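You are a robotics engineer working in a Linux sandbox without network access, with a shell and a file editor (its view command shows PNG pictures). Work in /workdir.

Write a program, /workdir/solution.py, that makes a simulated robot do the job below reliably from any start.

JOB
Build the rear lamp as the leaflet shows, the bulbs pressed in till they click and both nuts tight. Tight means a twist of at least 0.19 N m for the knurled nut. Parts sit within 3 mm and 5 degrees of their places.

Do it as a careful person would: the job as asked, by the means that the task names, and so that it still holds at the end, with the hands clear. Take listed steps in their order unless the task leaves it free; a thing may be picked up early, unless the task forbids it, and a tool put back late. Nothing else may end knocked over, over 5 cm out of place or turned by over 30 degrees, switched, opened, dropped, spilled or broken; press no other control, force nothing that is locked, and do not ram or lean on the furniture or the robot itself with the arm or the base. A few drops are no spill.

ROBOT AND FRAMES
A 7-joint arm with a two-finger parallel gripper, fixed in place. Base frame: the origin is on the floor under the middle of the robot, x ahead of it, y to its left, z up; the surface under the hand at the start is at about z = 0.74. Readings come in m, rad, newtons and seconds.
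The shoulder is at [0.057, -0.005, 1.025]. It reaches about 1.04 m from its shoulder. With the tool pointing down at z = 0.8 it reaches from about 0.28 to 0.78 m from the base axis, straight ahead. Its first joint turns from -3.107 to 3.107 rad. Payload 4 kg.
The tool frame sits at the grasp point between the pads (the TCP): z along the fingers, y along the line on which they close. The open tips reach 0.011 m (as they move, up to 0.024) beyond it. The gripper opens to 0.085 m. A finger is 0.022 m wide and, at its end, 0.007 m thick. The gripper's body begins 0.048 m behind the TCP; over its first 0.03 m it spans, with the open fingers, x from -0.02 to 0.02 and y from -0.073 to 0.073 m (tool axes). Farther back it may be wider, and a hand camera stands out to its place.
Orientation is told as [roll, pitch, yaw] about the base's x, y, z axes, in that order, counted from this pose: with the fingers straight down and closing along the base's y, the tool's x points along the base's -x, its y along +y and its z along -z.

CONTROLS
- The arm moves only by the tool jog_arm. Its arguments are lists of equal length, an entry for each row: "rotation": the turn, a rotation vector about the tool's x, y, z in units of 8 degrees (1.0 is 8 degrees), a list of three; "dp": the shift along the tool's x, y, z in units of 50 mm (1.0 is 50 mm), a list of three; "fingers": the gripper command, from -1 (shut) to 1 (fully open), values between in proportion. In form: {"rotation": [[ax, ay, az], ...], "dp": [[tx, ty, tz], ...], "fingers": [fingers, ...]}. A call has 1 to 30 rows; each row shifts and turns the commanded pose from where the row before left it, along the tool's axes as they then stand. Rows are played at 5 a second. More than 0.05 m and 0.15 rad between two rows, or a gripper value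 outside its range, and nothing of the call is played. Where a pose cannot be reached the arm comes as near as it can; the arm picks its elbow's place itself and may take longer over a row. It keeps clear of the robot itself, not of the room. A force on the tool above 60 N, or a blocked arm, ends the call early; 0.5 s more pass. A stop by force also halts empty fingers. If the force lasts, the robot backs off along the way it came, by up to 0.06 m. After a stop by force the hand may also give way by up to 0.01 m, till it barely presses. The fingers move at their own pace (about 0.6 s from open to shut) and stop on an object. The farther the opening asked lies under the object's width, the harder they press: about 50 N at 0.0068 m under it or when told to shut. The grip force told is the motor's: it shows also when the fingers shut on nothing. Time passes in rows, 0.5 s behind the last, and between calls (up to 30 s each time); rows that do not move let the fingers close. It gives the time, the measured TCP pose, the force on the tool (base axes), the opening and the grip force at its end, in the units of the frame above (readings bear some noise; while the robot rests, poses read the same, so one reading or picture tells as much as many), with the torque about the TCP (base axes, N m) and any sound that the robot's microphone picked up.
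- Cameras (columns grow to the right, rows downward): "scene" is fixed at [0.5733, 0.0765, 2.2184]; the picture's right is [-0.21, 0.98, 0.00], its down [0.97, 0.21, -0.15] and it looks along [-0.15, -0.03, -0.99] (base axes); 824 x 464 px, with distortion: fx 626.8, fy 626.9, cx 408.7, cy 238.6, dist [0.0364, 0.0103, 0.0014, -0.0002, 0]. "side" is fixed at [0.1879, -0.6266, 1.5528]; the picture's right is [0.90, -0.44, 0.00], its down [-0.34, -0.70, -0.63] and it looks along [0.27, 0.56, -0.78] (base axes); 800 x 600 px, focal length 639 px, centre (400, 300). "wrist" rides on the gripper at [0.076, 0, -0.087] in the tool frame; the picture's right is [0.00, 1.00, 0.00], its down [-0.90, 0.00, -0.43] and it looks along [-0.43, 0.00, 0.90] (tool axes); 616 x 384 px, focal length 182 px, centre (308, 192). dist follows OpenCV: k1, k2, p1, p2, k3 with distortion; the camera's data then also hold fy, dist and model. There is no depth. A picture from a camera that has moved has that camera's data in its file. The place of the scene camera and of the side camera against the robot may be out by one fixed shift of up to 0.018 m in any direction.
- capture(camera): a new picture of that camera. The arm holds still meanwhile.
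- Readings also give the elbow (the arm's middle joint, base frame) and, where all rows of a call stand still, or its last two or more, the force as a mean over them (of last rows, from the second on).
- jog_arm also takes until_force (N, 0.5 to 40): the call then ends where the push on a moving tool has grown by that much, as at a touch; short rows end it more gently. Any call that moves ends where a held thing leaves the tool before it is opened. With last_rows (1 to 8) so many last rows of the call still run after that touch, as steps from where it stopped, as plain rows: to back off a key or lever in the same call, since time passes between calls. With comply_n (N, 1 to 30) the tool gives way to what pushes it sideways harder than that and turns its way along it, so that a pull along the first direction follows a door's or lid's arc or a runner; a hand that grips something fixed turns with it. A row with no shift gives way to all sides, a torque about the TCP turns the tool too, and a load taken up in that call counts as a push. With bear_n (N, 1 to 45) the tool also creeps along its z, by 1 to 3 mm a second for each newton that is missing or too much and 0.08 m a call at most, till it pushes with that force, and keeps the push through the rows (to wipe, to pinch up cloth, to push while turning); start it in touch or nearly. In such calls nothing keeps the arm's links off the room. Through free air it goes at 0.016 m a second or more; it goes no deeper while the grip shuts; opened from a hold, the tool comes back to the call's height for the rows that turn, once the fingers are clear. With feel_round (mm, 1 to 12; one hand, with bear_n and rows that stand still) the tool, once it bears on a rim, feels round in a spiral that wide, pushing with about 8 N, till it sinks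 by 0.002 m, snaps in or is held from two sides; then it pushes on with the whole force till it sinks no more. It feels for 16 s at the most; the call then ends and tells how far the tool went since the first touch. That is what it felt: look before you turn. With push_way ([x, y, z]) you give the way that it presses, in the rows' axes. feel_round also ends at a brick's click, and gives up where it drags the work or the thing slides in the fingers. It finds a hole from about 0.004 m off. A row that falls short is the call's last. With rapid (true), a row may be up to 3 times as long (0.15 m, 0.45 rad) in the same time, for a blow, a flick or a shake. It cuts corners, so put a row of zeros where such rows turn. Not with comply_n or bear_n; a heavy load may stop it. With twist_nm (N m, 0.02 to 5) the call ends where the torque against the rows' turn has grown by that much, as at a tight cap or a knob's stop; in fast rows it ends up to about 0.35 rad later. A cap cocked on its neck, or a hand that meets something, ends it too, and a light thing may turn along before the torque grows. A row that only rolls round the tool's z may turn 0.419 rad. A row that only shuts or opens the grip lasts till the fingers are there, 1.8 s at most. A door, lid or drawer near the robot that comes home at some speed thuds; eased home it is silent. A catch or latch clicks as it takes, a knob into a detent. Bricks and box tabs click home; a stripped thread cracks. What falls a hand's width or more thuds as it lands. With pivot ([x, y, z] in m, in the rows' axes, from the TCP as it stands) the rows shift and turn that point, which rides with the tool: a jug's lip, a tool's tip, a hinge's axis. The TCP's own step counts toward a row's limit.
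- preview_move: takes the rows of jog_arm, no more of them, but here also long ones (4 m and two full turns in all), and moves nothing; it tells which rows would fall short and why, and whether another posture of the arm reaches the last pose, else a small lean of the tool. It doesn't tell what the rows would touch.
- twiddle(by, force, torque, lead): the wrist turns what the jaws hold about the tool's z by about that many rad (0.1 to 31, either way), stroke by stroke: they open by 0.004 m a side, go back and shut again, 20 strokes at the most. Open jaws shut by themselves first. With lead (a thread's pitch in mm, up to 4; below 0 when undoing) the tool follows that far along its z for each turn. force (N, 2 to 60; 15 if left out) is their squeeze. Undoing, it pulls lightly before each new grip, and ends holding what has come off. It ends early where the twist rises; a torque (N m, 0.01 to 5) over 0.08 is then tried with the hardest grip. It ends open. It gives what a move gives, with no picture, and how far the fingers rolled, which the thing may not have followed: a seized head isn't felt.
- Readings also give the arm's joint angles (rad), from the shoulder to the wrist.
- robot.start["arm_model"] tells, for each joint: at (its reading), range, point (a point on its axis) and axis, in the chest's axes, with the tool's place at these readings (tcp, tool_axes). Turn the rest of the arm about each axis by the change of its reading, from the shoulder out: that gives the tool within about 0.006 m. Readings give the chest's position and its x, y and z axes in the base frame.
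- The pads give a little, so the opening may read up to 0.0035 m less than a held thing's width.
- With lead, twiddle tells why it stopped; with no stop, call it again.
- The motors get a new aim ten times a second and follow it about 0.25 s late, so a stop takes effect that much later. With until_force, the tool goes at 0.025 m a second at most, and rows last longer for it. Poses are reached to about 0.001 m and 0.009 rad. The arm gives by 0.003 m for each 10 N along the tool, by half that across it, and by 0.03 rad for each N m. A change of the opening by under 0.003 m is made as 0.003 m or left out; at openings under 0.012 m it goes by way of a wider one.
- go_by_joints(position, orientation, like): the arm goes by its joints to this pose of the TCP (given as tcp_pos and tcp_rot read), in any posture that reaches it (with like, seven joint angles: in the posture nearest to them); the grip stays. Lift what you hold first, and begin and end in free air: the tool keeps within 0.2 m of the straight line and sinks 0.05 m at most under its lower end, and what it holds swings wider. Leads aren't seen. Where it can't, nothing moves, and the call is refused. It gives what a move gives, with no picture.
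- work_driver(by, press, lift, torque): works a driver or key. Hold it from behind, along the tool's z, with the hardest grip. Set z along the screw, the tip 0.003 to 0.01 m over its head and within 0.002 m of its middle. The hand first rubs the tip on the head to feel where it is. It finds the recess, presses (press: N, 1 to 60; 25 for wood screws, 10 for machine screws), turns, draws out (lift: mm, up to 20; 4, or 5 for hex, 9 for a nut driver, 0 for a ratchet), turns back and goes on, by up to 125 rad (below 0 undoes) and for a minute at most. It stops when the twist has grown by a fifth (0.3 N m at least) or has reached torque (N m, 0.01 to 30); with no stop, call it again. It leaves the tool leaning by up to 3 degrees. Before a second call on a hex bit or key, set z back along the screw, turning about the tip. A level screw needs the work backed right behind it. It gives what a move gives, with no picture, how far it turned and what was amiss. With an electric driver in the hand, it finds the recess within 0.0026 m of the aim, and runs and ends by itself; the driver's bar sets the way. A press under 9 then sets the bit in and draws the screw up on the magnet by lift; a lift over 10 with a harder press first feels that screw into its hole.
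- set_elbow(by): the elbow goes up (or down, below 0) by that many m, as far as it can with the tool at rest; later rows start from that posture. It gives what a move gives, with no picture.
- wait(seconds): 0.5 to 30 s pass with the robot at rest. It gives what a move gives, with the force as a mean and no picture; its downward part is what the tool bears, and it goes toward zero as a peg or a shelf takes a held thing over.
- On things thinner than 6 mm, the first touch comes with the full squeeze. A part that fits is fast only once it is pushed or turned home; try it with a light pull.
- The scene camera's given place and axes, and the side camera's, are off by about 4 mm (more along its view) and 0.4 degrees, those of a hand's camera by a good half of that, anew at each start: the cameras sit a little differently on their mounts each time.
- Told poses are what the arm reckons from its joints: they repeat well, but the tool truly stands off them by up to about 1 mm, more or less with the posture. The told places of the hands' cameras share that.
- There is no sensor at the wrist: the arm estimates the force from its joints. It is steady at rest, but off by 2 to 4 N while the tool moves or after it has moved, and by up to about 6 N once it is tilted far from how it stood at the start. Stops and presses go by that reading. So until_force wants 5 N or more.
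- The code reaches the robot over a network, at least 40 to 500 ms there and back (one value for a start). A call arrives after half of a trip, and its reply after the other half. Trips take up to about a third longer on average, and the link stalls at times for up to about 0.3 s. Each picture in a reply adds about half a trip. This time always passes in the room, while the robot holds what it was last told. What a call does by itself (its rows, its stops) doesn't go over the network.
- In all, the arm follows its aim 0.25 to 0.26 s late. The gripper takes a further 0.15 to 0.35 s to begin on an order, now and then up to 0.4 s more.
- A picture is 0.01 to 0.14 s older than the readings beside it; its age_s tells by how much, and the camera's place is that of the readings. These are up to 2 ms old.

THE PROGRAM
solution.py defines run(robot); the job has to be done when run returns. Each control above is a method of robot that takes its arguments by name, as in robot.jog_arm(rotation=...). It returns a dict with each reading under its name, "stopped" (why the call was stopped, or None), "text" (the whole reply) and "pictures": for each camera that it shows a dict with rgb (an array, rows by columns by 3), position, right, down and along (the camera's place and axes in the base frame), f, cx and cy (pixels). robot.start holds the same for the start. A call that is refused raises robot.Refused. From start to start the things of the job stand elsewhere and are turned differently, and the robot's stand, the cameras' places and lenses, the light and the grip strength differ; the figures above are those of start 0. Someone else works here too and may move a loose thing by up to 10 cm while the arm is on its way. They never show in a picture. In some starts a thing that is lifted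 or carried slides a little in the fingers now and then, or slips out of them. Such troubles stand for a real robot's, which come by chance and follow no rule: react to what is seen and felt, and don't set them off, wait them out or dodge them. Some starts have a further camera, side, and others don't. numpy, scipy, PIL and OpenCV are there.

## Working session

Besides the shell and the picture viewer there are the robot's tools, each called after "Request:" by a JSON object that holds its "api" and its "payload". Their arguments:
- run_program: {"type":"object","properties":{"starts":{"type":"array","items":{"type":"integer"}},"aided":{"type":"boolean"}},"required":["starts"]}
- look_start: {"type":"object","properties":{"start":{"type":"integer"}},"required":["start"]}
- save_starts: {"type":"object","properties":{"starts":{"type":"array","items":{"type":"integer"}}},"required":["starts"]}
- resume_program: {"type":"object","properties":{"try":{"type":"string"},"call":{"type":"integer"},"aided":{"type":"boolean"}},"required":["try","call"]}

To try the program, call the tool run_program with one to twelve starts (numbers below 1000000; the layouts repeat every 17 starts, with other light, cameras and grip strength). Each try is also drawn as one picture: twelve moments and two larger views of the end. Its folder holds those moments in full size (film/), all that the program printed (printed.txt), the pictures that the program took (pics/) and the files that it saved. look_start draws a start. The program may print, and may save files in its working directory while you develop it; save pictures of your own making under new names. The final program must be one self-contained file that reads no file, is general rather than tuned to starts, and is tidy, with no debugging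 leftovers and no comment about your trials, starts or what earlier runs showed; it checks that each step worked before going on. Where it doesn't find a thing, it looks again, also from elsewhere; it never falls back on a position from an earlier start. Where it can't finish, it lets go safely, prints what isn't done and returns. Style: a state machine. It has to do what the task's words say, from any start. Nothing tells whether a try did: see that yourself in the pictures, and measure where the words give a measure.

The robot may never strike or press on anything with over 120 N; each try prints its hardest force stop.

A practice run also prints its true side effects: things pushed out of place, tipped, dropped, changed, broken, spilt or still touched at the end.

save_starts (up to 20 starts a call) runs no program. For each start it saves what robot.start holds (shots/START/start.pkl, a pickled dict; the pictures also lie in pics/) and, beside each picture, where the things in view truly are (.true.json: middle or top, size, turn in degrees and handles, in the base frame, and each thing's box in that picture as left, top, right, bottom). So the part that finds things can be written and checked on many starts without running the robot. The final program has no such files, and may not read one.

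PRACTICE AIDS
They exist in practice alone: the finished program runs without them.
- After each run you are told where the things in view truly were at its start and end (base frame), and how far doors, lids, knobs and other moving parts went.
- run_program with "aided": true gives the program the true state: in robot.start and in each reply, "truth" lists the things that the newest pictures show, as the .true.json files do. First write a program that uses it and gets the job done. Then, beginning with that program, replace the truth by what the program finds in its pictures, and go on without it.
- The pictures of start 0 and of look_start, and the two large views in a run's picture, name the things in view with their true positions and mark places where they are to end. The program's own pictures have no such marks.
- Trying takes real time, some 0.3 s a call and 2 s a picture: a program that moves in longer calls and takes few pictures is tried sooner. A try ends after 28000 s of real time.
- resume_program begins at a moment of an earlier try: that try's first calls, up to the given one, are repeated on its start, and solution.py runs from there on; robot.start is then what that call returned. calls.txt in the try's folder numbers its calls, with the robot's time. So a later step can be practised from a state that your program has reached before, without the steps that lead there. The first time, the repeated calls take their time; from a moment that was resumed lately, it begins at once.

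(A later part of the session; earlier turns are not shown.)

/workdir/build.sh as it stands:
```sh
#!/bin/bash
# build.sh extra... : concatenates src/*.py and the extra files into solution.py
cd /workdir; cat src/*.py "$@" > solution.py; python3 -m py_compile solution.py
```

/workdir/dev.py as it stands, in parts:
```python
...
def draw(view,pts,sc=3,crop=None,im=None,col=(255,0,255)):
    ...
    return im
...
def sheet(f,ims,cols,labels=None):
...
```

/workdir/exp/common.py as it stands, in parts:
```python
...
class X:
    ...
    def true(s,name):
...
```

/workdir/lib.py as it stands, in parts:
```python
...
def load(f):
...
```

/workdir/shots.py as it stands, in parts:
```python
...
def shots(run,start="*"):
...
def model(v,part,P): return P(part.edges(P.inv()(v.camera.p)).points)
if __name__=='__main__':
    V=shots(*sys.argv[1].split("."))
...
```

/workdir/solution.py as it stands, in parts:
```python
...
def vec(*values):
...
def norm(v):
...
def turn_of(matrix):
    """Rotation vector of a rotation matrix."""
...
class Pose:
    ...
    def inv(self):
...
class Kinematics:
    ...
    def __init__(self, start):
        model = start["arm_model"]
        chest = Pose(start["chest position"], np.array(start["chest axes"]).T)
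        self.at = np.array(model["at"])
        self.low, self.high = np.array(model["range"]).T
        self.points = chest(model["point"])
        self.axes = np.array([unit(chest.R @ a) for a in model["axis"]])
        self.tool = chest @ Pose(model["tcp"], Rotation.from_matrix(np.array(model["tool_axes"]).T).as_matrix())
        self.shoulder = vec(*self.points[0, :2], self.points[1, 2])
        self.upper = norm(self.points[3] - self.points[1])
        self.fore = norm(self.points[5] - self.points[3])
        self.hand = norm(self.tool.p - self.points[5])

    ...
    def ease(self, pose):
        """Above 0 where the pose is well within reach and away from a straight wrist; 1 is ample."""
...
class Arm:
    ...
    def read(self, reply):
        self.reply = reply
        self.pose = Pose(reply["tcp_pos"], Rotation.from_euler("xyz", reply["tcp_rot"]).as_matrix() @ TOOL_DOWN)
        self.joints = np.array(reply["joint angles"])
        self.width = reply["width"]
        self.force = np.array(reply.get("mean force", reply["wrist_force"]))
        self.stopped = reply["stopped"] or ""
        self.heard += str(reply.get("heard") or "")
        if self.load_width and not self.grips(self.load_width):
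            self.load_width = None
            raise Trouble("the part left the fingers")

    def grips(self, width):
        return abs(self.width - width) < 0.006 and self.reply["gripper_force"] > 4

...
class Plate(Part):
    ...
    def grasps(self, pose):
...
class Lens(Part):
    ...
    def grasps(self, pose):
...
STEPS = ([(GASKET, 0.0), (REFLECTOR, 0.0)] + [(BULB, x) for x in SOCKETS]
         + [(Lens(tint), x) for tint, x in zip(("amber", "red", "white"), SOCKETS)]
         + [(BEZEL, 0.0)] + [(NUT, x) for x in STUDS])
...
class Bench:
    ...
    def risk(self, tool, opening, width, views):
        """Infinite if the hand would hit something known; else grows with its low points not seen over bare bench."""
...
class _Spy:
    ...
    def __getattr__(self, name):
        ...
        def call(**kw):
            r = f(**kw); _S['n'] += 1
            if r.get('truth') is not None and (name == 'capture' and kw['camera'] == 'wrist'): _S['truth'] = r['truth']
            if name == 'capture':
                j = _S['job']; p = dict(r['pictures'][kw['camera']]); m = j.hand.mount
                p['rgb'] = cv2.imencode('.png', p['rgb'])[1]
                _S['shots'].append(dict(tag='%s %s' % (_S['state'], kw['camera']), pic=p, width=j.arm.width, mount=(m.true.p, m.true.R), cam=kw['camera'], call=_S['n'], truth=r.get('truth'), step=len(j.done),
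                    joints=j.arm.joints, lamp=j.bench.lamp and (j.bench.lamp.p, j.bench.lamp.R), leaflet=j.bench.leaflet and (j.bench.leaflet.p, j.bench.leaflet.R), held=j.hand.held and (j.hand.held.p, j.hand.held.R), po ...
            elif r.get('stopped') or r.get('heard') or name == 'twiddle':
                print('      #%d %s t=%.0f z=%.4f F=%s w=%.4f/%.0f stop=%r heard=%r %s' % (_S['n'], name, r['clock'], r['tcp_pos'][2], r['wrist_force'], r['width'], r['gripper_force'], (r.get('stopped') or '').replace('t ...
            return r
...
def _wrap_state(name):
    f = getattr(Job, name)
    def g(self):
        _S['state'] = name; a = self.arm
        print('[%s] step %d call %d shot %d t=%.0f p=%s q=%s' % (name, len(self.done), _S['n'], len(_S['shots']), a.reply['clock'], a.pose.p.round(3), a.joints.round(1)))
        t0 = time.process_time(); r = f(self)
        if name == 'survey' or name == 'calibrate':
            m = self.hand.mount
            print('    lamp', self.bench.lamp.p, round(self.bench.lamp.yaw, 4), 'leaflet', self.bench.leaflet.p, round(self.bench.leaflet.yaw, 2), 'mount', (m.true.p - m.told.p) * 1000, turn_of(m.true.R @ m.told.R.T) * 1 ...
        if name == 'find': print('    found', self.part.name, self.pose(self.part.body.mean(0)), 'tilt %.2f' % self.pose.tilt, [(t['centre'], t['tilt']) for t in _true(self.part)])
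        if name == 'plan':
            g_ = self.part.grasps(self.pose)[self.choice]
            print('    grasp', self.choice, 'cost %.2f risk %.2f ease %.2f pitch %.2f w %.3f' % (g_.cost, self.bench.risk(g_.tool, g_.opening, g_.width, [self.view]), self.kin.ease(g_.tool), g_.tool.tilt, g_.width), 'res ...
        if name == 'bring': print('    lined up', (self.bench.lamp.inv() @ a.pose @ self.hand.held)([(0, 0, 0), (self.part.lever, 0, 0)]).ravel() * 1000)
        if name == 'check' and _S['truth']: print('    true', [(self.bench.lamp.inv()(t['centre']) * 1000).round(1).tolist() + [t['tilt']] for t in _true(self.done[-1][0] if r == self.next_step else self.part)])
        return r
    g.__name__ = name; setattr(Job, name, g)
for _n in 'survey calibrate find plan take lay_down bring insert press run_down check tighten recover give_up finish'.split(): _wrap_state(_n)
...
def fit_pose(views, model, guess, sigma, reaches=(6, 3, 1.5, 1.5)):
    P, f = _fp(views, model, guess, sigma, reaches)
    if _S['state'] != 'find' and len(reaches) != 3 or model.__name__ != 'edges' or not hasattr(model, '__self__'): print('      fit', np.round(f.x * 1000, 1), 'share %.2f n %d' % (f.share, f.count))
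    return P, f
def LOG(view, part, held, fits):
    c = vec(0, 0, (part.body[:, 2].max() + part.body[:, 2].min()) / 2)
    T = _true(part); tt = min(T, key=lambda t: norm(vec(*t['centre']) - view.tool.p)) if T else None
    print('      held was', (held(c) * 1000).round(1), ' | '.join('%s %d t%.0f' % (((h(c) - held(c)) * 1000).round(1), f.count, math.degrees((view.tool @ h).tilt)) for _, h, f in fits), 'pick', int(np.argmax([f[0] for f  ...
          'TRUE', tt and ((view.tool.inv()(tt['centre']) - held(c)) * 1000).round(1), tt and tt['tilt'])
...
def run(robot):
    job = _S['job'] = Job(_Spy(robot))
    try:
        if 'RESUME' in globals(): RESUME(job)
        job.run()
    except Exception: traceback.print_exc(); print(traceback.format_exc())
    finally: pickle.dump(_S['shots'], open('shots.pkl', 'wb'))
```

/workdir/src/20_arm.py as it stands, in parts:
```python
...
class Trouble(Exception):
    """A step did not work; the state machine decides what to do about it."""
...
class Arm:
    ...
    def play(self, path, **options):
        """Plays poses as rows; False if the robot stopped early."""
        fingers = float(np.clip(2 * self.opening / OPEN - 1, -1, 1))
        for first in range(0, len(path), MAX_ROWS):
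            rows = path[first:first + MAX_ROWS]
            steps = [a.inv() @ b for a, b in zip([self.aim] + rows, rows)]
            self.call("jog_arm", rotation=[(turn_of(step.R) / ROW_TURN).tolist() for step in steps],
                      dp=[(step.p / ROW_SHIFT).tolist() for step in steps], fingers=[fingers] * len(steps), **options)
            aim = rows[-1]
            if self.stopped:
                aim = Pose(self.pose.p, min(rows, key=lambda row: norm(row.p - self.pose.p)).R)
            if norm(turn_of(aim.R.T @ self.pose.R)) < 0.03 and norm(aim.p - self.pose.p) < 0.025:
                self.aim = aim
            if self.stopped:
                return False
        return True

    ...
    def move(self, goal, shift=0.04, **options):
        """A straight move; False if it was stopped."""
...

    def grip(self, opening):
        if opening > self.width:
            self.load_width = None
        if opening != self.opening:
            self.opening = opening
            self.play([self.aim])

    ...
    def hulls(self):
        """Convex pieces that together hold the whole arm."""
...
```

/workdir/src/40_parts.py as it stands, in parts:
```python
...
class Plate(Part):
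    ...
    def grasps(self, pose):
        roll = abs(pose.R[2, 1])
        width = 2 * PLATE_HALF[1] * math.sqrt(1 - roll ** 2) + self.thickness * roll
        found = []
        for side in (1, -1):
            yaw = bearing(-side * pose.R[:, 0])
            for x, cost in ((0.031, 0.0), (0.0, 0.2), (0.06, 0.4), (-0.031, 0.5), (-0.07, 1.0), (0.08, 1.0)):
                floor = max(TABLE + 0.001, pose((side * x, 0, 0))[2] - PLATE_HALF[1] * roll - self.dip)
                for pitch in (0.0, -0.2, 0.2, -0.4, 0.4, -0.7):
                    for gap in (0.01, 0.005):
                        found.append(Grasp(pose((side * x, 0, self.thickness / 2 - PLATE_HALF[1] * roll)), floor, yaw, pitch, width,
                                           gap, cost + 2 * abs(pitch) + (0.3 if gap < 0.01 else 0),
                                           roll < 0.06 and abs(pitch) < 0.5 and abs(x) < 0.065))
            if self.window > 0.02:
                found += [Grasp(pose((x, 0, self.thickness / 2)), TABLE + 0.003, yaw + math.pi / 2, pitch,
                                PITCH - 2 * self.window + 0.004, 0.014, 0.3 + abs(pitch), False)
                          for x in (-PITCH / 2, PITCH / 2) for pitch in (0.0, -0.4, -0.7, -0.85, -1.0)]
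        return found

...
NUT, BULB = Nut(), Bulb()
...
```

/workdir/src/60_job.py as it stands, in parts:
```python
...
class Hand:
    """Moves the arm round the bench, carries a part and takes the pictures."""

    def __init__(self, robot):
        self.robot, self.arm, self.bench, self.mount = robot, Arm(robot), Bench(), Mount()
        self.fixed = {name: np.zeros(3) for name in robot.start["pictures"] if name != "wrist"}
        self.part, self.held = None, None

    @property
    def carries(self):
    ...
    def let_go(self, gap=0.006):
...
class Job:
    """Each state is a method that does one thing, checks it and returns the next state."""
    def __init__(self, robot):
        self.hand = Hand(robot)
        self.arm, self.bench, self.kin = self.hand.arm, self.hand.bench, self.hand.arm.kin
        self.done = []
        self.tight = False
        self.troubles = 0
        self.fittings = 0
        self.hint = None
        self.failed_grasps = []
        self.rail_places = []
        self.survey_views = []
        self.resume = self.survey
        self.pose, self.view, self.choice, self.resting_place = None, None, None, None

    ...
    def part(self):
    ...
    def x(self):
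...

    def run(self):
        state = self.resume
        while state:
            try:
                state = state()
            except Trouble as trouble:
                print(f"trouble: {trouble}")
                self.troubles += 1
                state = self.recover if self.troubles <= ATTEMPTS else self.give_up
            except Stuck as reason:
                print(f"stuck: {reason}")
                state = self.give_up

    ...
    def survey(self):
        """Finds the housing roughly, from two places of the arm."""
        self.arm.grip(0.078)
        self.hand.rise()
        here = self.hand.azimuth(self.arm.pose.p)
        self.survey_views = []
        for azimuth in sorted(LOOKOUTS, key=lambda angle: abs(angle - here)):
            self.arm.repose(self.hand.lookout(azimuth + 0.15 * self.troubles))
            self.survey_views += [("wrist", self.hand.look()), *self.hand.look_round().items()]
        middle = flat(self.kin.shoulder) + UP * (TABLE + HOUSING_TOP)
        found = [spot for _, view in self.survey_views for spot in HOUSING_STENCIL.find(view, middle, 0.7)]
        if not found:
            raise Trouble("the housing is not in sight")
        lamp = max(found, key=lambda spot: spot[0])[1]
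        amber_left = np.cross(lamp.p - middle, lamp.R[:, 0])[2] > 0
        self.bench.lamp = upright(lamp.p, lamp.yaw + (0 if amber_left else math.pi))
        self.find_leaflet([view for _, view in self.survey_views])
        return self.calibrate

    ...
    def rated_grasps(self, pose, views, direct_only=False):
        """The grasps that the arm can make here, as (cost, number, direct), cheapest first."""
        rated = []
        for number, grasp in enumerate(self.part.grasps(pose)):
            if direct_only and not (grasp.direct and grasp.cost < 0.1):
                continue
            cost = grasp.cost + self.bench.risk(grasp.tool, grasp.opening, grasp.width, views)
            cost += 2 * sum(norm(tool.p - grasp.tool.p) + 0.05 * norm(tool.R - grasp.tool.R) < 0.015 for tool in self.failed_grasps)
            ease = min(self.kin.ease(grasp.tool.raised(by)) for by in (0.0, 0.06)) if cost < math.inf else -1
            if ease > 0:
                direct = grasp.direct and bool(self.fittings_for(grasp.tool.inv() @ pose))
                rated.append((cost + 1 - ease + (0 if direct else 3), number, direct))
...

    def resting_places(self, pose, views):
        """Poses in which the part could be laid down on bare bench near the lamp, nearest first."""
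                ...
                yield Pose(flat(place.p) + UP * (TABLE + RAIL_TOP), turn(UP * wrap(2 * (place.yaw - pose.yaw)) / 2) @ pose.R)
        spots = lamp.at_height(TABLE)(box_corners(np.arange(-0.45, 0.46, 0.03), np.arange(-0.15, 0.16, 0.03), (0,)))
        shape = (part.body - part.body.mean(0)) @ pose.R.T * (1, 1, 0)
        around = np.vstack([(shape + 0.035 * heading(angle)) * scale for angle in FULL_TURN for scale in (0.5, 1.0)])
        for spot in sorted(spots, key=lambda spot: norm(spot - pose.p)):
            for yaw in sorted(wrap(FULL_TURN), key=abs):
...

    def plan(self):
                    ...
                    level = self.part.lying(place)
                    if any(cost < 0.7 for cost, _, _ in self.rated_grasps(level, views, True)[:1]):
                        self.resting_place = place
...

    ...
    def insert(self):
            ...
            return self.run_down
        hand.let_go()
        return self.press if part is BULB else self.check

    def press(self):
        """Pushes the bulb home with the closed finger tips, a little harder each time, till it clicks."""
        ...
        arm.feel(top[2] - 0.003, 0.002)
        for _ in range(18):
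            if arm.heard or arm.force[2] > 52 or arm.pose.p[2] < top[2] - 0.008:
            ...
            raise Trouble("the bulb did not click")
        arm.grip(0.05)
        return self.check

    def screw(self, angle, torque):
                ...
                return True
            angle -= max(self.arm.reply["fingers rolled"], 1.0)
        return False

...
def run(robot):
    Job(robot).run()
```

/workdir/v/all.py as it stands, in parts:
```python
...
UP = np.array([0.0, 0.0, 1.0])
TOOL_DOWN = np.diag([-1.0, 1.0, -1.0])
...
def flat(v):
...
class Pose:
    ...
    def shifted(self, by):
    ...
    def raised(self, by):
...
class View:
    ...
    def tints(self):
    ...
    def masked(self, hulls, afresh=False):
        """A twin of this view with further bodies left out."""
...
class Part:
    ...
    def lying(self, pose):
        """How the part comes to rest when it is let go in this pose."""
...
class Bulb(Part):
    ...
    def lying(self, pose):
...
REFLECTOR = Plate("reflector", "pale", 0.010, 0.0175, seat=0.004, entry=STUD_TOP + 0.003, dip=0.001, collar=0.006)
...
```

View /workdir/v/a.png

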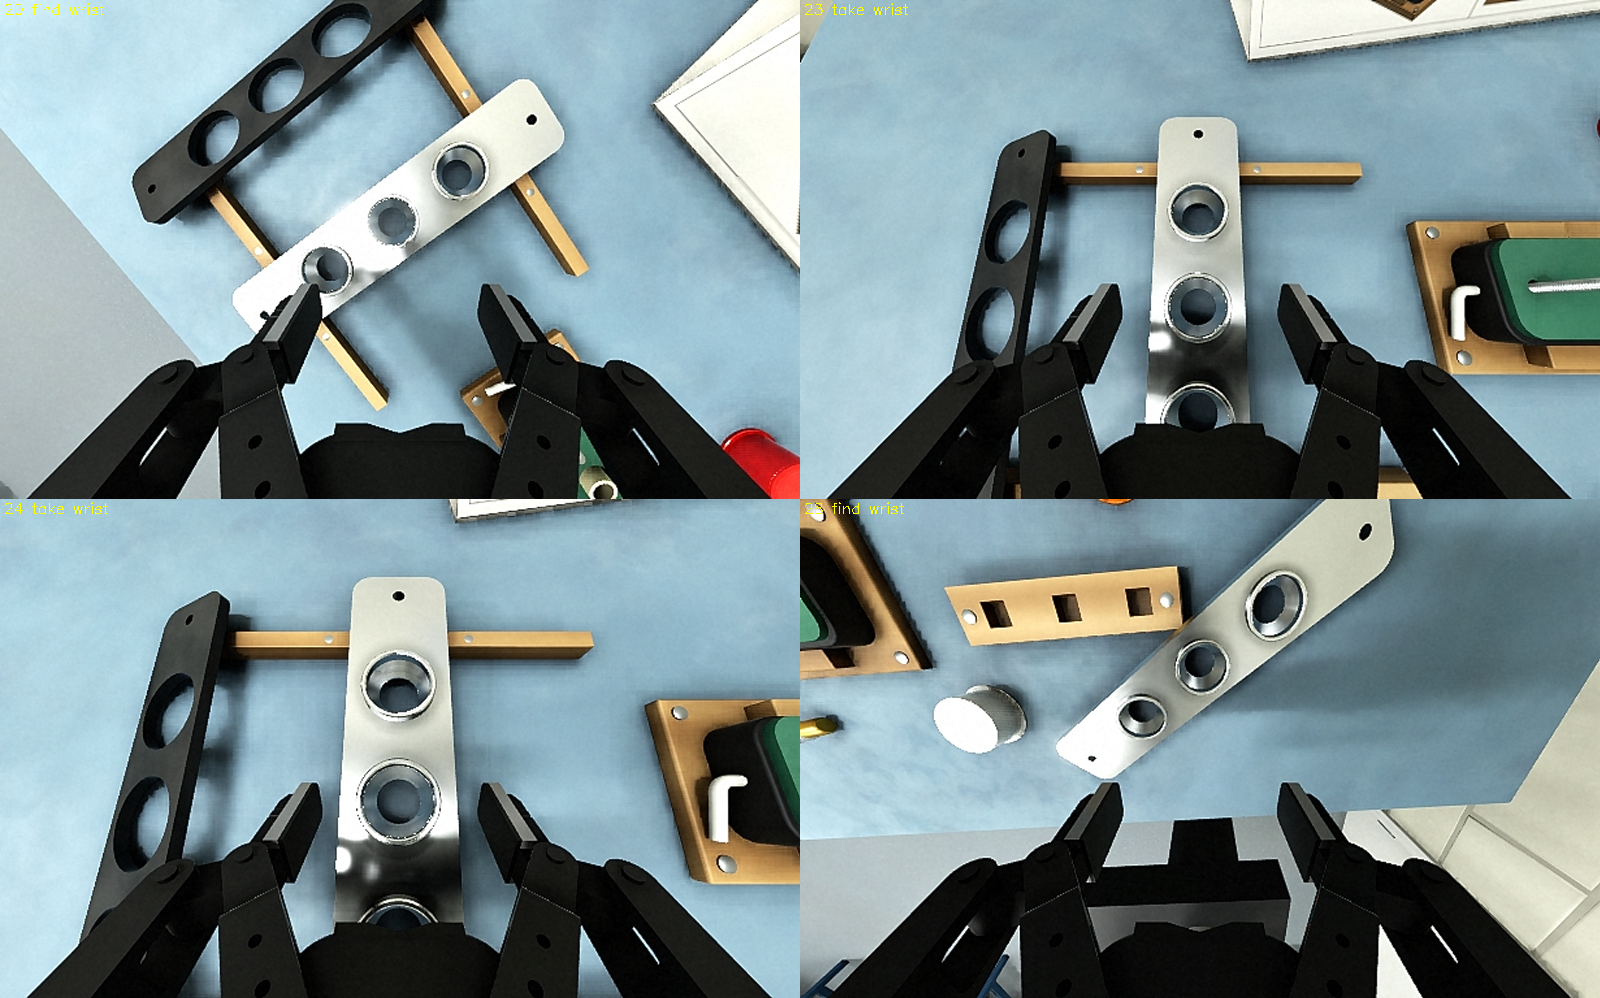

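```bash
cd /workdir; cat > hooks.py <<'E'


# ==== practice hooks (never part of the final file)
import pickle, time, traceback, builtins, io, base64, zlib
np.set_printoptions(precision=4, suppress=True, linewidth=220)
_S = {'shots': [], 'job': None, 'state': '', 'truth': None, 'n': 0, 'snaps': {}, 'log': None, 'brief': []}
def log(*a):
    _S['log'].write(' '.join(str(x) for x in a) + '\n'); _S['log'].flush()
def print(*a):
    log('>>', *a); j = _S['job']; _S['brief'].append('%s@%d/%d' % (' '.join(str(x) for x in a)[:60].replace('trouble: ', '!'), len(j.done), _S['n']))
def _true(part):
    return [t for t in (_S['truth'] or []) if part.name in t['name']]
def _parts(): return list({id(p): p for p, _ in STEPS}.values())
class _P(pickle.Pickler):
    def persistent_id(self, o):
        if isinstance(o, type) and o.__name__ in ('Pose', 'Mount', 'Grasp', 'Bench'): return ('cls', o.__name__)
        if isinstance(o, Part): return ('part', o.name)
        if isinstance(o, (View, _Spy, Job, Hand, Arm, Kinematics)) or callable(o) and hasattr(o, '__self__') and isinstance(o.__self__, Job): return ('none', getattr(o, '__name__', ''))
    def reducer_override(self, o):
        if type(o).__name__ in ('Pose', 'Mount', 'Grasp', 'Bench'): return type(o), (None,) * 0, None, None, None, None
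        return NotImplemented
def _plain(o):
    if isinstance(o, Part): return ('@part', o.name)
    if isinstance(o, (Pose, Mount, Bench, Grasp)): return ('@obj', type(o).__name__, {k: _plain(v) for k, v in o.__dict__.items()})
    if isinstance(o, (View, _Spy, Job, Hand, Arm, Kinematics)): return ('@skip',)
    if callable(o): return ('@state', getattr(o, '__name__', ''))
    if isinstance(o, (list, tuple)): return type(o)(_plain(x) for x in o)
    if isinstance(o, dict): return {k: _plain(v) for k, v in o.items() if k not in ('pictures',)}
    return o
def _fancy(o, job):
    if isinstance(o, tuple) and o and isinstance(o[0], str) and o[0][:1] == '@':
        if o[0] == '@part': return next(p for p in _parts() if p.name == o[1])
        if o[0] == '@state': return getattr(job, o[1], None)
        if o[0] == '@skip': return None
        C = globals()[o[1]]; x = C() if C is not Grasp else object.__new__(C); x.__dict__.update({k: _fancy(v, job) for k, v in o[2].items()}); return x
    if isinstance(o, (list, tuple)): return type(o)(_fancy(x, job) for x in o)
    if isinstance(o, dict): return {k: _fancy(v, job) for k, v in o.items()}
    return o
class _Spy:
    def __init__(self, robot, start): self._r = robot; self.start = start; self.Refused = robot.Refused
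    def __getattr__(self, name):
        f = getattr(self._r, name)
        def call(**kw):
            r = f(**kw); _S['n'] += 1
            if r.get('truth') is not None and (name == 'capture' and kw['camera'] == 'wrist'): _S['truth'] = r['truth']
            if name == 'capture':
                j = _S['job']; p = dict(r['pictures'][kw['camera']]); m = j.hand.mount
                p['rgb'] = cv2.imencode('.png', p['rgb'])[1]
                _S['shots'].append(dict(tag='%s %s' % (_S['state'], kw['camera']), pic=p, width=j.arm.width, mount=(m.true.p, m.true.R), cam=kw['camera'], call=_S['n'], truth=r.get('truth'), step=len(j.done), shift=j.hand.fixed.get(kw['camera']),
                    joints=j.arm.joints, lamp=j.bench.lamp and (j.bench.lamp.p, j.bench.lamp.R), leaflet=j.bench.leaflet and (j.bench.leaflet.p, j.bench.leaflet.R), held=j.hand.held and (j.hand.held.p, j.hand.held.R), pose=j.pose and (j.pose.p, j.pose.R)))
            elif r.get('stopped') or r.get('heard') or name == 'twiddle' or _S['state'] in VERBOSE:
                st = r.get('stopped') or ''
                log('      #%d %s t=%.0f p=%s F=%s T=%s w=%.4f/%.0f stop=%r heard=%r %s' % (_S['n'], name, r['clock'], r['tcp_pos'], r['wrist_force'], r['torque'], r['width'], r['gripper_force'], 'touch' if 'as was asked' in st else st[:200], r.get('heard'), r.get('fingers rolled', '')))
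                if 'left the tool' in st: _S['brief'].append('SLIP(%s)' % _S['state'])
            return r
        return call
VERBOSE = ('press',)
def _wrap_state(name):
    f = getattr(Job, name)
    def g(self):
        _S['state'] = name; a = self.arm
        _S['snaps'].setdefault(_S['n'], (name, [_plain(o.__dict__) for o in (self, self.hand, self.arm)]))
        log('[%s] step %d call %d shot %d t=%.0f p=%s q=%s' % (name, len(self.done), _S['n'], len(_S['shots']), a.reply['clock'], a.pose.p.round(3), a.joints.round(1)))
        t0 = time.process_time(); r = f(self)
        if name == 'survey' or name == 'calibrate':
            m = self.hand.mount
            log('    lamp', self.bench.lamp.p, round(self.bench.lamp.yaw, 4), 'leaflet', self.bench.leaflet.p, round(self.bench.leaflet.yaw, 2), 'mount', ((m.true.p - m.told.p) * 1000).round(1), (turn_of(m.true.R @ m.told.R.T) * 1000).round(1))
        if name == 'find' and self.pose: log('    found', self.part.name, self.pose(self.part.body.mean(0)), 'tilt %.2f' % self.pose.tilt, [(t['centre'], t['tilt']) for t in _true(self.part)])
        if name == 'plan' and r == self.take:
            g_ = self.part.grasps(self.pose)[self.choice]
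            log('    grasp', self.choice, 'cost %.2f risk %.2f ease %.2f pitch %.2f w %.3f' % (g_.cost, self.bench.risk(g_.tool, g_.opening, g_.width, [self.view]), self.kin.ease(g_.tool), g_.tool.tilt, g_.width), 'rest', self.resting_place and self.resting_place.p, 'cpu %.1f' % (time.process_time() - t0))
        if name == 'bring' and self.hand.carries: log('    lined up', ((self.bench.lamp.inv() @ a.pose @ self.hand.held)([(0, 0, 0), (self.part.lever, 0, 0)]).ravel() * 1000).round(1))
        if name == 'check' and _S['truth']: log('    true', [(self.bench.lamp.inv()(t['centre']) * 1000).round(1).tolist() + [t['tilt']] for t in _true(self.done[-1][0] if r == self.next_step else self.part)])
        return r
    g.__name__ = name; setattr(Job, name, g)
for _n in 'survey calibrate find plan take lay_down bring insert press run_down check tighten recover give_up finish inspect clear mend fetch_back shove nudge'.split():
    if hasattr(Job, _n): _wrap_state(_n)
_fp, _cal = fit_pose, calibrate
def fit_pose(views, model, guess, sigma, reaches=(6, 3, 1.5, 1.5)):
    P, f = _fp(views, model, guess, sigma, reaches)
    if _S['state'] != 'find' and (len(reaches) != 3 or not hasattr(model, '__self__')): log('      fit', np.round(f.x * 1000, 1), 'share %.2f n %d' % (f.share, f.count))
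    return P, f
def LOG(view, part, held, fits):
    c = vec(0, 0, (part.body[:, 2].max() + part.body[:, 2].min()) / 2)
    T = _true(part); tt = min(T, key=lambda t: norm(vec(*t['centre']) - view.tool.p)) if T else None
    log('      held was', (held(c) * 1000).round(1), ' | '.join('%s %d t%.0f' % (((h(c) - held(c)) * 1000).round(1), f.count, math.degrees((view.tool @ h).tilt)) for _, h, f in fits), 'pick', int(np.argmax([f[0] for f in fits])), 'share %.2f' % max(fits, key=lambda e: e[0])[2].share,
          'TRUE', tt and ((view.tool.inv()(tt['centre']) - held(c)) * 1000).round(1), tt and tt['tilt'])
def calibrate(views, mount, housing):
    r = _cal(views, mount, housing); log('      cal', np.round(r[2].x * 1000, 1), 'share %.2f n %d' % (r[2].share, r[2].count)); return r
def run(robot):
    _S['log'] = open('log.txt', 'w'); start = dict(robot.start); snap = None
    if 'SNAPSHOT' in globals():
        first, _S['n'], snap = pickle.loads(zlib.decompress(base64.b64decode(SNAPSHOT))); start = {**first, **{k: v for k, v in start.items() if k not in ('pictures', 'arm_model')}}
    else: first = {**start, 'pictures': dict.fromkeys(start['pictures'])}
    job = _S['job'] = Job(_Spy(robot, start))
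    try:
        if snap:
            for o, d in zip((job, job.hand, job.arm), snap[1]):
                o.__dict__.update({k: _fancy(v, job) for k, v in d.items() if not (isinstance(v, tuple) and v == ('@skip',)) and k != 'survey_views'})
            job.bench = job.hand.bench
            state = getattr(job, snap[0])
            if 'RESUME' in globals(): state = RESUME(job) or state
            job.run(state)
        else: job.run(job.survey)
    except BaseException: log(traceback.format_exc()); builtins.print(traceback.format_exc()[-600:])
    finally:
        pickle.dump(_S['shots'], open('shots.pkl', 'wb')); pickle.dump((first, _S['snaps']), open('snaps.pkl', 'wb')); builtins.print('; '.join(_S['brief'])[-700:])
E
python3 - <<'E'
s=open('/workdir/hooks.py').read()
a=s.index('class _P('); b=s.index('def _plain'); open('/workdir/hooks.py','w').write(s[:a]+s[b:])
s=open('/workdir/src/60_job.py').read()
s=s.replace('''    def run(self):
        state = self.resume
        while state:''','''    def run(self, state):
        while state:''').replace('    Job(robot).run()','    job = Job(robot)\n    job.run(job.survey)')
open('/workdir/src/60_job.py','w').write(s)
E
cat > resume.py <<'E'
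"""resume.py RUN.START CALL [extra files]: builds solution.py to go on from that snapshot"""
import sys, pickle, glob, zlib, base64, subprocess
run, start = sys.argv[1].split('.'); call = int(sys.argv[2])
d = glob.glob(f'/workdir/runs/{int(run):03d}_start{start}')[0]
first, snaps = pickle.load(open(d + '/snaps.pkl', 'rb'))
open('/workdir/v/snap.py', 'w').write('\nSNAPSHOT = %r\n' % base64.b64encode(zlib.compress(pickle.dumps((first, call, snaps[call])))).decode())
subprocess.run(['/workdir/build.sh', 'hooks.py', 'v/snap.py', *sys.argv[3:]]); print(d, snaps[call][0])
E
cat > exp/press.py <<'E'

def run(robot):
    R = robot.start; P = builtins.print
    def jog(dz, n=1, **kw):
        r = robot.jog_arm(rotation=[[0, 0, 0]] * n, dp=[[0, 0, dz / 0.05]] * n, fingers=[-1] * n, **kw)
        P(dz * n, r['clock'], r['tcp_pos'], r['tcp_rot'], r['wrist_force'], r['torque'], r.get('heard'), (r['stopped'] or '')[:60]); return r
    for k in range(22):
        r = jog(0.001, 2)
        if r.get('heard') or r['stopped']: break
    jog(-0.01, 5)
    r = jog(0.002, 15, until_force=6)
    for k in range(3):
        r = jog(0, 15, bear_n=45)
        if r.get('heard'): break
    jog(-0.01, 5)
E
./build.sh hooks.py exp/press.py
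```

```text
(no output)
```

Request:
{"api": "resume_program", "payload": {"try": "016_start4", "call": 285}}

```text
start 4: the program ran to its end; ended at 503 s after 24 calls; force stops 1, the hardest at 62 N; side effects: none; picture: runs/017_start4/film.png
truly, at the start (base frame, m): lamp gasket middle [0.243, 0.484, 0.756], turned 52.0 degrees; lamp reflector middle [0.035, 0.672, 0.748], turned 44.0 degrees; amber lens middle [0.621, -0.02, 0.756], turned -141.0 degrees; red lens middle [0.845, 0.223, 0.756], turned 174.0 degrees; white lens middle [0.384, 0.138, 0.756], turned -79.0 degrees; lamp bezel middle [0.164, 0.552, 0.757], turned 42.0 degrees; lamp bulb middle [0.733, 0.17, 0.749], turned 155.0 degrees; lamp bulb middle [0.605, 0.279, 0.749], turned 147.0 degrees; lamp bulb middle [0.579, 0.452, 0.749], turned 111.0 degrees; knurled nut middle [0.291, 0.326, 0.748], turned 143.0 degrees; knurled nut middle [0.494, -0.027, 0.748], turned -165.0 degrees
truly, at the end (base frame, m): lamp gasket middle [0.418, 0.347, 0.774], turned -45.0 degrees; lamp reflector middle [0.418, 0.347, 0.784], turned 135.0 degrees; amber lens middle [0.621, -0.02, 0.756], turned -141.0 degrees; red lens middle [0.845, 0.223, 0.756], turned 174.0 degrees; white lens middle [0.384, 0.138, 0.756], turned -79.0 degrees; lamp bezel middle [0.164, 0.552, 0.757], turned 42.0 degrees; lamp bulb middle [0.461, 0.303, 0.791], turned -82.0 degrees; lamp bulb middle [0.417, 0.347, 0.791], turned -73.0 degrees; lamp bulb middle [0.373, 0.39, 0.791], turned -175.0 degrees; knurled nut middle [0.291, 0.326, 0.748], turned 143.0 degrees; knurled nut middle [0.494, -0.027, 0.748], turned -165.0 degrees; leaflet middle [0.731, 0.508, 0.873], turned -44.0 degrees
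-0.6, -0.34, -0.09] None 
0.002 467.4 [0.4619, 0.3035, 0.8356] [0.002, 0.002, -2.496] [-1.3, 1.4, 5.7] [-0.62, -0.3, -0.1] None 
0.002 468.4 [0.4622, 0.3037, 0.8359] [0.002, 0.002, -2.496] [-2.0, 1.0, 9.1] [-0.68, -0.32, -0.08] None 
0.002 469.5 [0.4625, 0.304, 0.8358] [0.002, 0.004, -2.496] [-2.8, 0.5, 12.6] [-0.67, -0.29, -0.1] None 
0.002 470.6 [0.463, 0.3046, 0.8354] [0.002, 0.004, -2.496] [-3.0, 0.5, 15.5] [-0.68, -0.25, -0.05] None 
0.002 471.7 [0.4635, 0.305, 0.8351] [0.0, 0.007, -2.496] [-2.7, 1.5, 17.0] [-0.64, -0.22, -0.05] None 
0.002 472.7 [0.4636, 0.3049, 0.8351] [0.002, 0.009, -2.496] [-2.7, 1.1, 20.3] [-0.65, -0.24, -0.06] None 
0.002 473.8 [0.4638, 0.3049, 0.835] [0.002, 0.01, -2.496] [-3.6, 0.4, 24.0] [-0.68, -0.2, -0.05] None 
0.002 474.9 [0.4639, 0.3049, 0.8349] [0.002, 0.01, -2.496] [-4.8, -0.4, 27.8] [-0.71, -0.19, -0.06] None 
0.002 475.9 [0.4639, 0.3049, 0.8349] [0.002, 0.01, -2.496] [-5.8, -1.3, 31.3] [-0.72, -0.14, -0.07] None 
0.002 477.0 [0.4639, 0.3049, 0.8348] [0.002, 0.01, -2.496] [-6.8, -2.1, 34.9] [-0.72, -0.12, -0.06] None 
0.002 478.1 [0.4639, 0.3049, 0.8348] [0.002, 0.01, -2.496] [-7.8, -2.8, 38.5] [-0.78, -0.11, -0.06] None 
0.002 479.2 [0.4639, 0.3048, 0.8348] [0.002, 0.012, -2.496] [-8.7, -3.6, 42.1] [-0.78, -0.05, -0.07] None 
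0.002 480.3 [0.4639, 0.3048, 0.8347] [0.002, 0.012, -2.496] [-9.7, -4.4, 45.7] [-0.81, -0.06, -0.07] None 
0.002 481.4 [0.4639, 0.3048, 0.8347] [0.002, 0.012, -2.496] [-10.6, -5.2, 49.3] [-0.83, -0.03, -0.07] None 
0.002 482.4 [0.4639, 0.3048, 0.8346] [0.002, 0.012, -2.496] [-11.5, -6.0, 52.8] [-0.84, 0.01, -0.11] None 
0.002 483.5 [0.4639, 0.3048, 0.8345] [0.002, 0.014, -2.496] [-12.5, -6.7, 56.4] [-0.85, 0.03, -0.07] None 
0.002 484.7 [0.4645, 0.3053, 0.8349] [0.002, 0.012, -2.496] [-3.5, -0.1, 3.5] [-0.34, -0.23, -0.06] snap stopped in row 2: the force on the tool passed its limit at 
-0.05 486.4 [0.4644, 0.3049, 0.8843] [0.002, 0.016, -2.496] [0.3, 0.9, -2.4] [-0.3, 0.12, -0.27] None 
0.03 490.0 [0.4643, 0.3054, 0.8532] [0.001, 0.012, -2.496] [-0.2, -0.3, -1.4] [-0.12, 0.09, -0.02] None 
0 493.7 [0.4651, 0.306, 0.8344] [0.002, 0.016, -2.494] [-10.4, -8.7, 44.5] [-0.52, 0.63, 0.05] None 
0 497.4 [0.4651, 0.3061, 0.8344] [0.002, 0.016, -2.494] [-10.5, -8.7, 44.5] [-0.54, 0.63, 0.06] None 
0 501.1 [0.4652, 0.3062, 0.8344] [0.002, 0.016, -2.494] [-10.8, -8.9, 46.2] [-0.59, 0.64, 0.05] None 
-0.05 502.8 [0.4643, 0.3056, 0.8581] [0.002, 0.014, -2.496] [-0.8, 0.1, -1.3] [-0.39, -0.07, -0.26] None
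```

```bash
cd /workdir; cat > exp/press.py <<'E'

def run(robot):
    R = robot.start; P = builtins.print
    rot = Rotation.from_euler("xyz", R["tcp_rot"]).as_matrix() @ TOOL_DOWN
    def jog(d, n=1, **kw):
        r = robot.jog_arm(rotation=[[0, 0, 0]] * n, dp=[(rot.T @ d / n / 0.05).tolist()] * n, fingers=[-1] * n, **kw)
        P((d * 1000).round(1), r['tcp_pos'], r['wrist_force'], r.get('heard'), (r['stopped'] or '')[:60]); return r
    r = R; p0 = np.array(r['tcp_pos']); f0 = np.array(r['wrist_force'])
    for k in range(22):
        c = flat(0.0002 * (np.array(r['wrist_force']) - f0) - 0.5 * (np.array(r['tcp_pos']) - p0))
        r = jog(c - UP * 0.002, 2)
        if r.get('heard') or r['stopped']: break
    jog(UP * 0.05, 5)
E
./build.sh hooks.py exp/press.py
```

```text
(no output)
```

Request:
{"api": "resume_program", "payload": {"try": "016_start4", "call": 285}}

```text
start 4: the program ran to its end; ended at 478 s after 11 calls; force stops 0; side effects: none; picture: runs/018_start4/film.png
truly, at the start (base frame, m): lamp gasket middle [0.243, 0.484, 0.756], turned 52.0 degrees; lamp reflector middle [0.035, 0.672, 0.748], turned 44.0 degrees; amber lens middle [0.621, -0.02, 0.756], turned -141.0 degrees; red lens middle [0.845, 0.223, 0.756], turned 174.0 degrees; white lens middle [0.384, 0.138, 0.756], turned -79.0 degrees; lamp bezel middle [0.164, 0.552, 0.757], turned 42.0 degrees; lamp bulb middle [0.733, 0.17, 0.749], turned 155.0 degrees; lamp bulb middle [0.605, 0.279, 0.749], turned 147.0 degrees; lamp bulb middle [0.579, 0.452, 0.749], turned 111.0 degrees; knurled nut middle [0.291, 0.326, 0.748], turned 143.0 degrees; knurled nut middle [0.494, -0.027, 0.748], turned -165.0 degrees
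truly, at the end (base frame, m): lamp gasket middle [0.418, 0.347, 0.774], turned -45.0 degrees; lamp reflector middle [0.418, 0.347, 0.784], turned 135.0 degrees; amber lens middle [0.621, -0.02, 0.756], turned -141.0 degrees; red lens middle [0.845, 0.223, 0.756], turned 174.0 degrees; white lens middle [0.384, 0.138, 0.756], turned -79.0 degrees; lamp bezel middle [0.164, 0.552, 0.757], turned 42.0 degrees; lamp bulb middle [0.461, 0.303, 0.791], turned -77.0 degrees; lamp bulb middle [0.417, 0.347, 0.791], turned -73.0 degrees; lamp bulb middle [0.373, 0.39, 0.791], turned -175.0 degrees; knurled nut middle [0.291, 0.326, 0.748], turned 143.0 degrees; knurled nut middle [0.494, -0.027, 0.748], turned -165.0 degrees; leaflet middle [0.731, 0.508, 0.873], turned -44.0 degrees
[ 0.  0. -2.] [0.462, 0.3034, 0.8357] [-1.5, 1.2, 2.8] None 
[-0.2 -0.2 -2. ] [0.4619, 0.3035, 0.8356] [-1.3, 1.4, 5.7] None 
[-0.1 -0.2 -2. ] [0.4622, 0.3037, 0.8359] [-2.0, 1.0, 9.1] None 
[-0.4 -0.4 -2. ] [0.4623, 0.3037, 0.8358] [-1.9, 1.0, 12.4] None 
[-0.5 -0.4 -2. ] [0.4624, 0.3035, 0.8357] [-2.2, 1.9, 15.6] None 
[-0.6 -0.1 -2. ] [0.4624, 0.3039, 0.8356] [-2.7, 1.1, 18.6] None 
[-0.7 -0.5 -2. ] [0.4623, 0.3042, 0.8354] [-1.1, 2.1, 21.2] None 
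[-0.3 -0.4 -2. ] [0.4623, 0.3046, 0.8353] [-1.2, 2.0, 22.5] None 
[-0.3 -0.7 -2. ] [0.4628, 0.3046, 0.8351] [-0.9, 3.0, 25.4] None 
[-0.5 -0.5 -2. ] [0.4622, 0.3037, 0.8344] [-1.9, 1.5, 28.8] snap 
[ 0.  0. 50.] [0.4581, 0.3002, 0.8661] [-0.2, 1.5, -1.5] None
```

```bash
cd /workdir; cat > ed.py <<'E'
def sub(f,a,b):
    f='/workdir/src/'+f if '/' not in f else f
    s=open(f).read(); assert s.count(a)==1,(f,a,s.count(a)); open(f,'w').write(s.replace(a,b))
def cut(f,a,b,new):
    f='/workdir/src/'+f if '/' not in f else f
    s=open(f).read(); i=s.index(a); j=s.index(b,i+1) if b else len(s); open(f,'w').write(s[:i]+new+s[j:])
E
python3 - <<'E'
from ed import *
sub('20_arm.py','norm(aim.p - self.pose.p) < 0.025','norm(aim.p - self.pose.p) < (0.04 if self.force[2] > 15 else 0.025)')
sub('20_arm.py','''    def grip(self, opening):''','''    def press(self, most):
        """Pushes straight down, a little harder each time, till something clicks; steers out any sideways push."""
        start, unloaded, self.heard = self.pose, self.force, ""
        for _ in range(22):
            steer = flat(0.0002 * (self.force - unloaded) + 0.5 * (start.p - self.pose.p))
            if not self.move(self.aim.shifted(steer - 0.002 * UP), 0.0012):
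                break
            if self.heard or self.force[2] > most or self.pose.p[2] < start.p[2] - 0.008:
                break
        self.move(start, 0.008)
        return bool(self.heard)

    def grip(self, opening):''')
cut('60_job.py','''        for _ in range(18):''','''        arm.grip(0.05)''','''        clicked = arm.press(50.0)
        arm.move(arm.aim.raised(0.04), 0.02)
        if not clicked:
            raise Trouble("the bulb did not click")
''')
E
cat >> shots.py <<'E'
class FakeRobot:
    class Refused(Exception): pass
def fake_job(start,v):
    R=FakeRobot(); R.start=pickle.load(open(f'/workdir/shots/{start}/start.pkl','rb')); j=Job(R)
    j.bench.lamp=v.lamp; j.bench.leaflet=v.leaflet; j.done=STEPS[:v.step]; j.view=v; return j
E
python3 - <<'E'
s=open('/workdir/shots.py').read()
a=s.index("if __name__"); b=s.index("class FakeRobot"); open('/workdir/shots.py','w').write(s[:a]+s[b:]+s[a:b])
E
cat > t18.py <<'E'
from shots import *
V=shots(16,8); v=V[28]; j=fake_job(8,v); P=V[29].pose
print([x.tag for x in V[28:32]])
R=j.rated_grasps(P,[v]); print(R[:8])
views=[x.masked(j.bench.hulls()) for x in V[28:31]]
pl=list(j.resting_places(P,views)); print(len(pl))
G=REFLECTOR.grasps(P)
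for c,n,d in R[:3]:
    g=G[n]; print(n,g.tool.p,g.tool.tilt,g.width)
    for place in pl[:10]:
        tool=place@P.inv()@g.tool
        print('  ',place.p,round(j.kin.ease(tool),2),j.bench.risk(tool,g.opening,g.width,views),j.rated_grasps(REFLECTOR.lying(place),views,True)[:1])
sheet('v/a.png',[draw(x,None,1.2) for x in V[29:31]]+[cv2.resize((x.tints['bench']*x.open*255).astype(np.uint8),None,fx=1.2,fy=1.2) for x in views[1:]],2)
E
python3 t18.py
```

```text
['find wrist', 'plan scene', 'plan side', 'find wrist']
[(np.float64(3.4554020300765718), 96, np.False_), (np.float64(3.762467059098867), 97, np.False_), (3.8, 26, np.False_), (np.float64(3.9990466265410682), 24, np.False_), (4.009928685619094, 100, np.False_), (4.134225844341498, 27, np.False_), (4.134225844341498, 101, np.False_), (np.float64(4.2990466265410685), 25, np.False_)]
0
96 [ 0.514  -0.0779  0.7599] 0.0 0.05853182475898902
97 [ 0.514  -0.0779  0.7599] 0.0 0.05853182475898902
26 [0.4478 0.0193 0.7617] 0.2 0.05853182475898902
```

View /workdir/v/a.png

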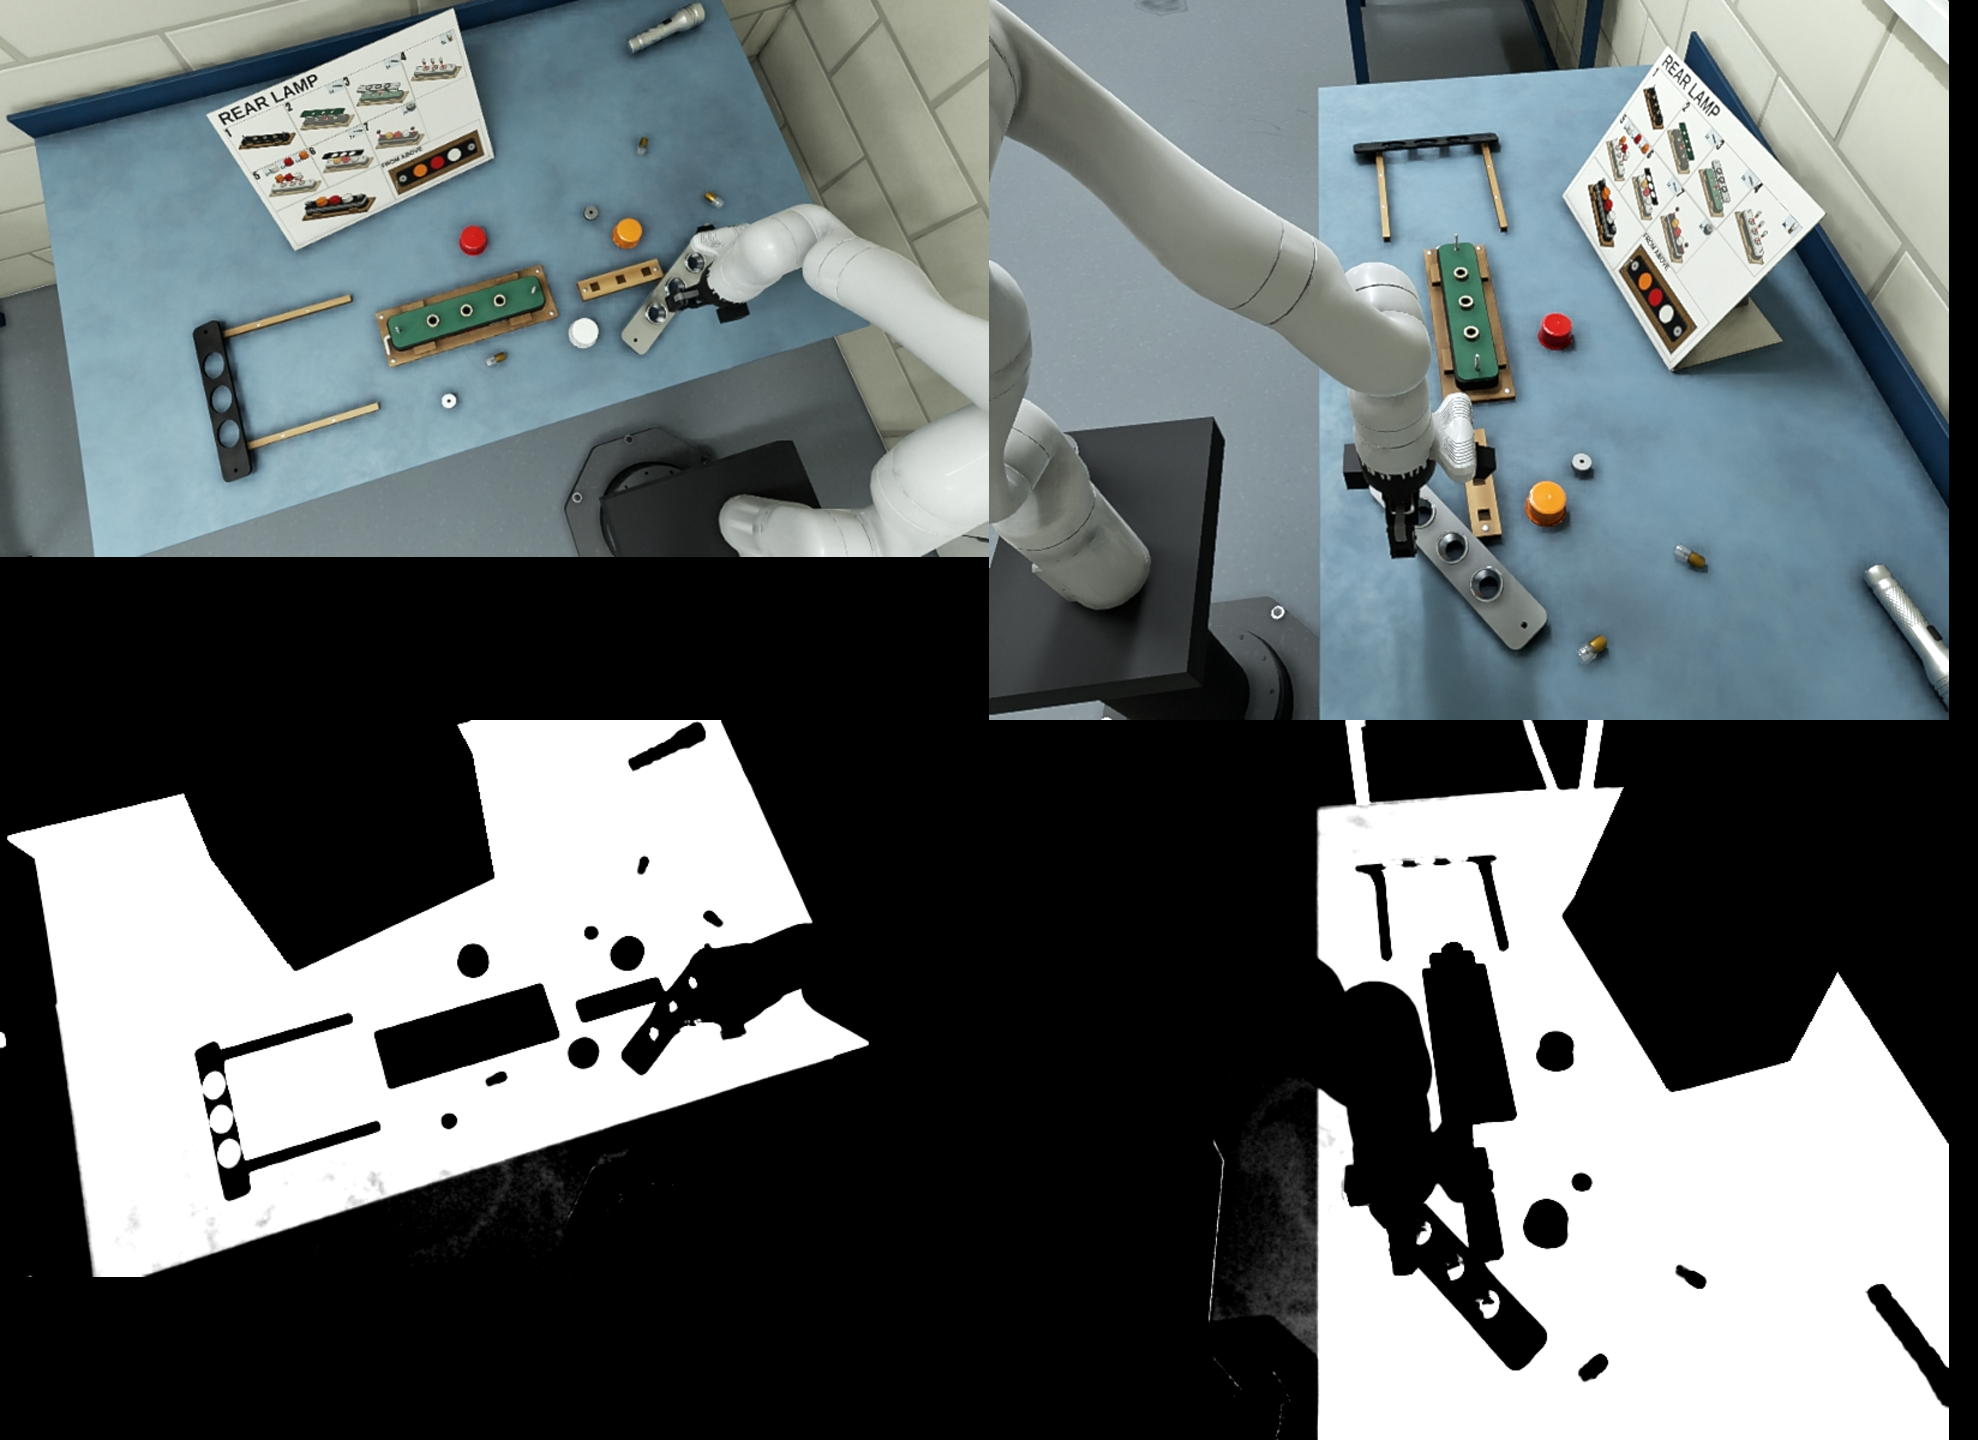

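```bash
cd /workdir; python3 - <<'E'
from ed import *
sub('40_parts.py','roll < 0.06 and abs(pitch) < 0.5 and abs(x) < 0.065','roll < 0.06 and abs(x) < 0.065')
sub('60_job.py','not (grasp.direct and grasp.cost < 0.1)','not (grasp.direct and grasp.cost < 0.5)')
sub('60_job.py','if any(cost < 0.7 for cost, _, _ in','if any(cost < 1.0 for cost, _, _ in')
sub('60_job.py','np.arange(-0.45, 0.46, 0.03), np.arange(-0.15, 0.16, 0.03)','np.arange(-0.66, 0.5, 0.03), np.arange(-0.24, 0.19, 0.03)')
sub('60_job.py','''        for spot in sorted(spots, key=lambda spot: norm(spot - pose.p)):''','''        spots = [spot for spot in spots if 0.3 < norm(flat(spot - self.kin.shoulder)) < 0.75]
        for spot in sorted(spots, key=lambda spot: norm(spot - pose.p)):''')
sub('60_job.py','''        hand.let_go()
        return self.press if part is BULB else self.check''','''        hand.let_go()
        if part is BULB:
            self.resume = self.press
        return self.press if part is BULB else self.check''')
sub('60_job.py','''                print(f"trouble: {trouble}")
                self.troubles += 1''','''                print(f"trouble: {trouble}")
                self.troubles += 1
                if "left the fingers" in str(trouble):
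                    self.hint = self.arm.pose.p''')
E
./build.sh hooks.py
```

```text
(no output)
```

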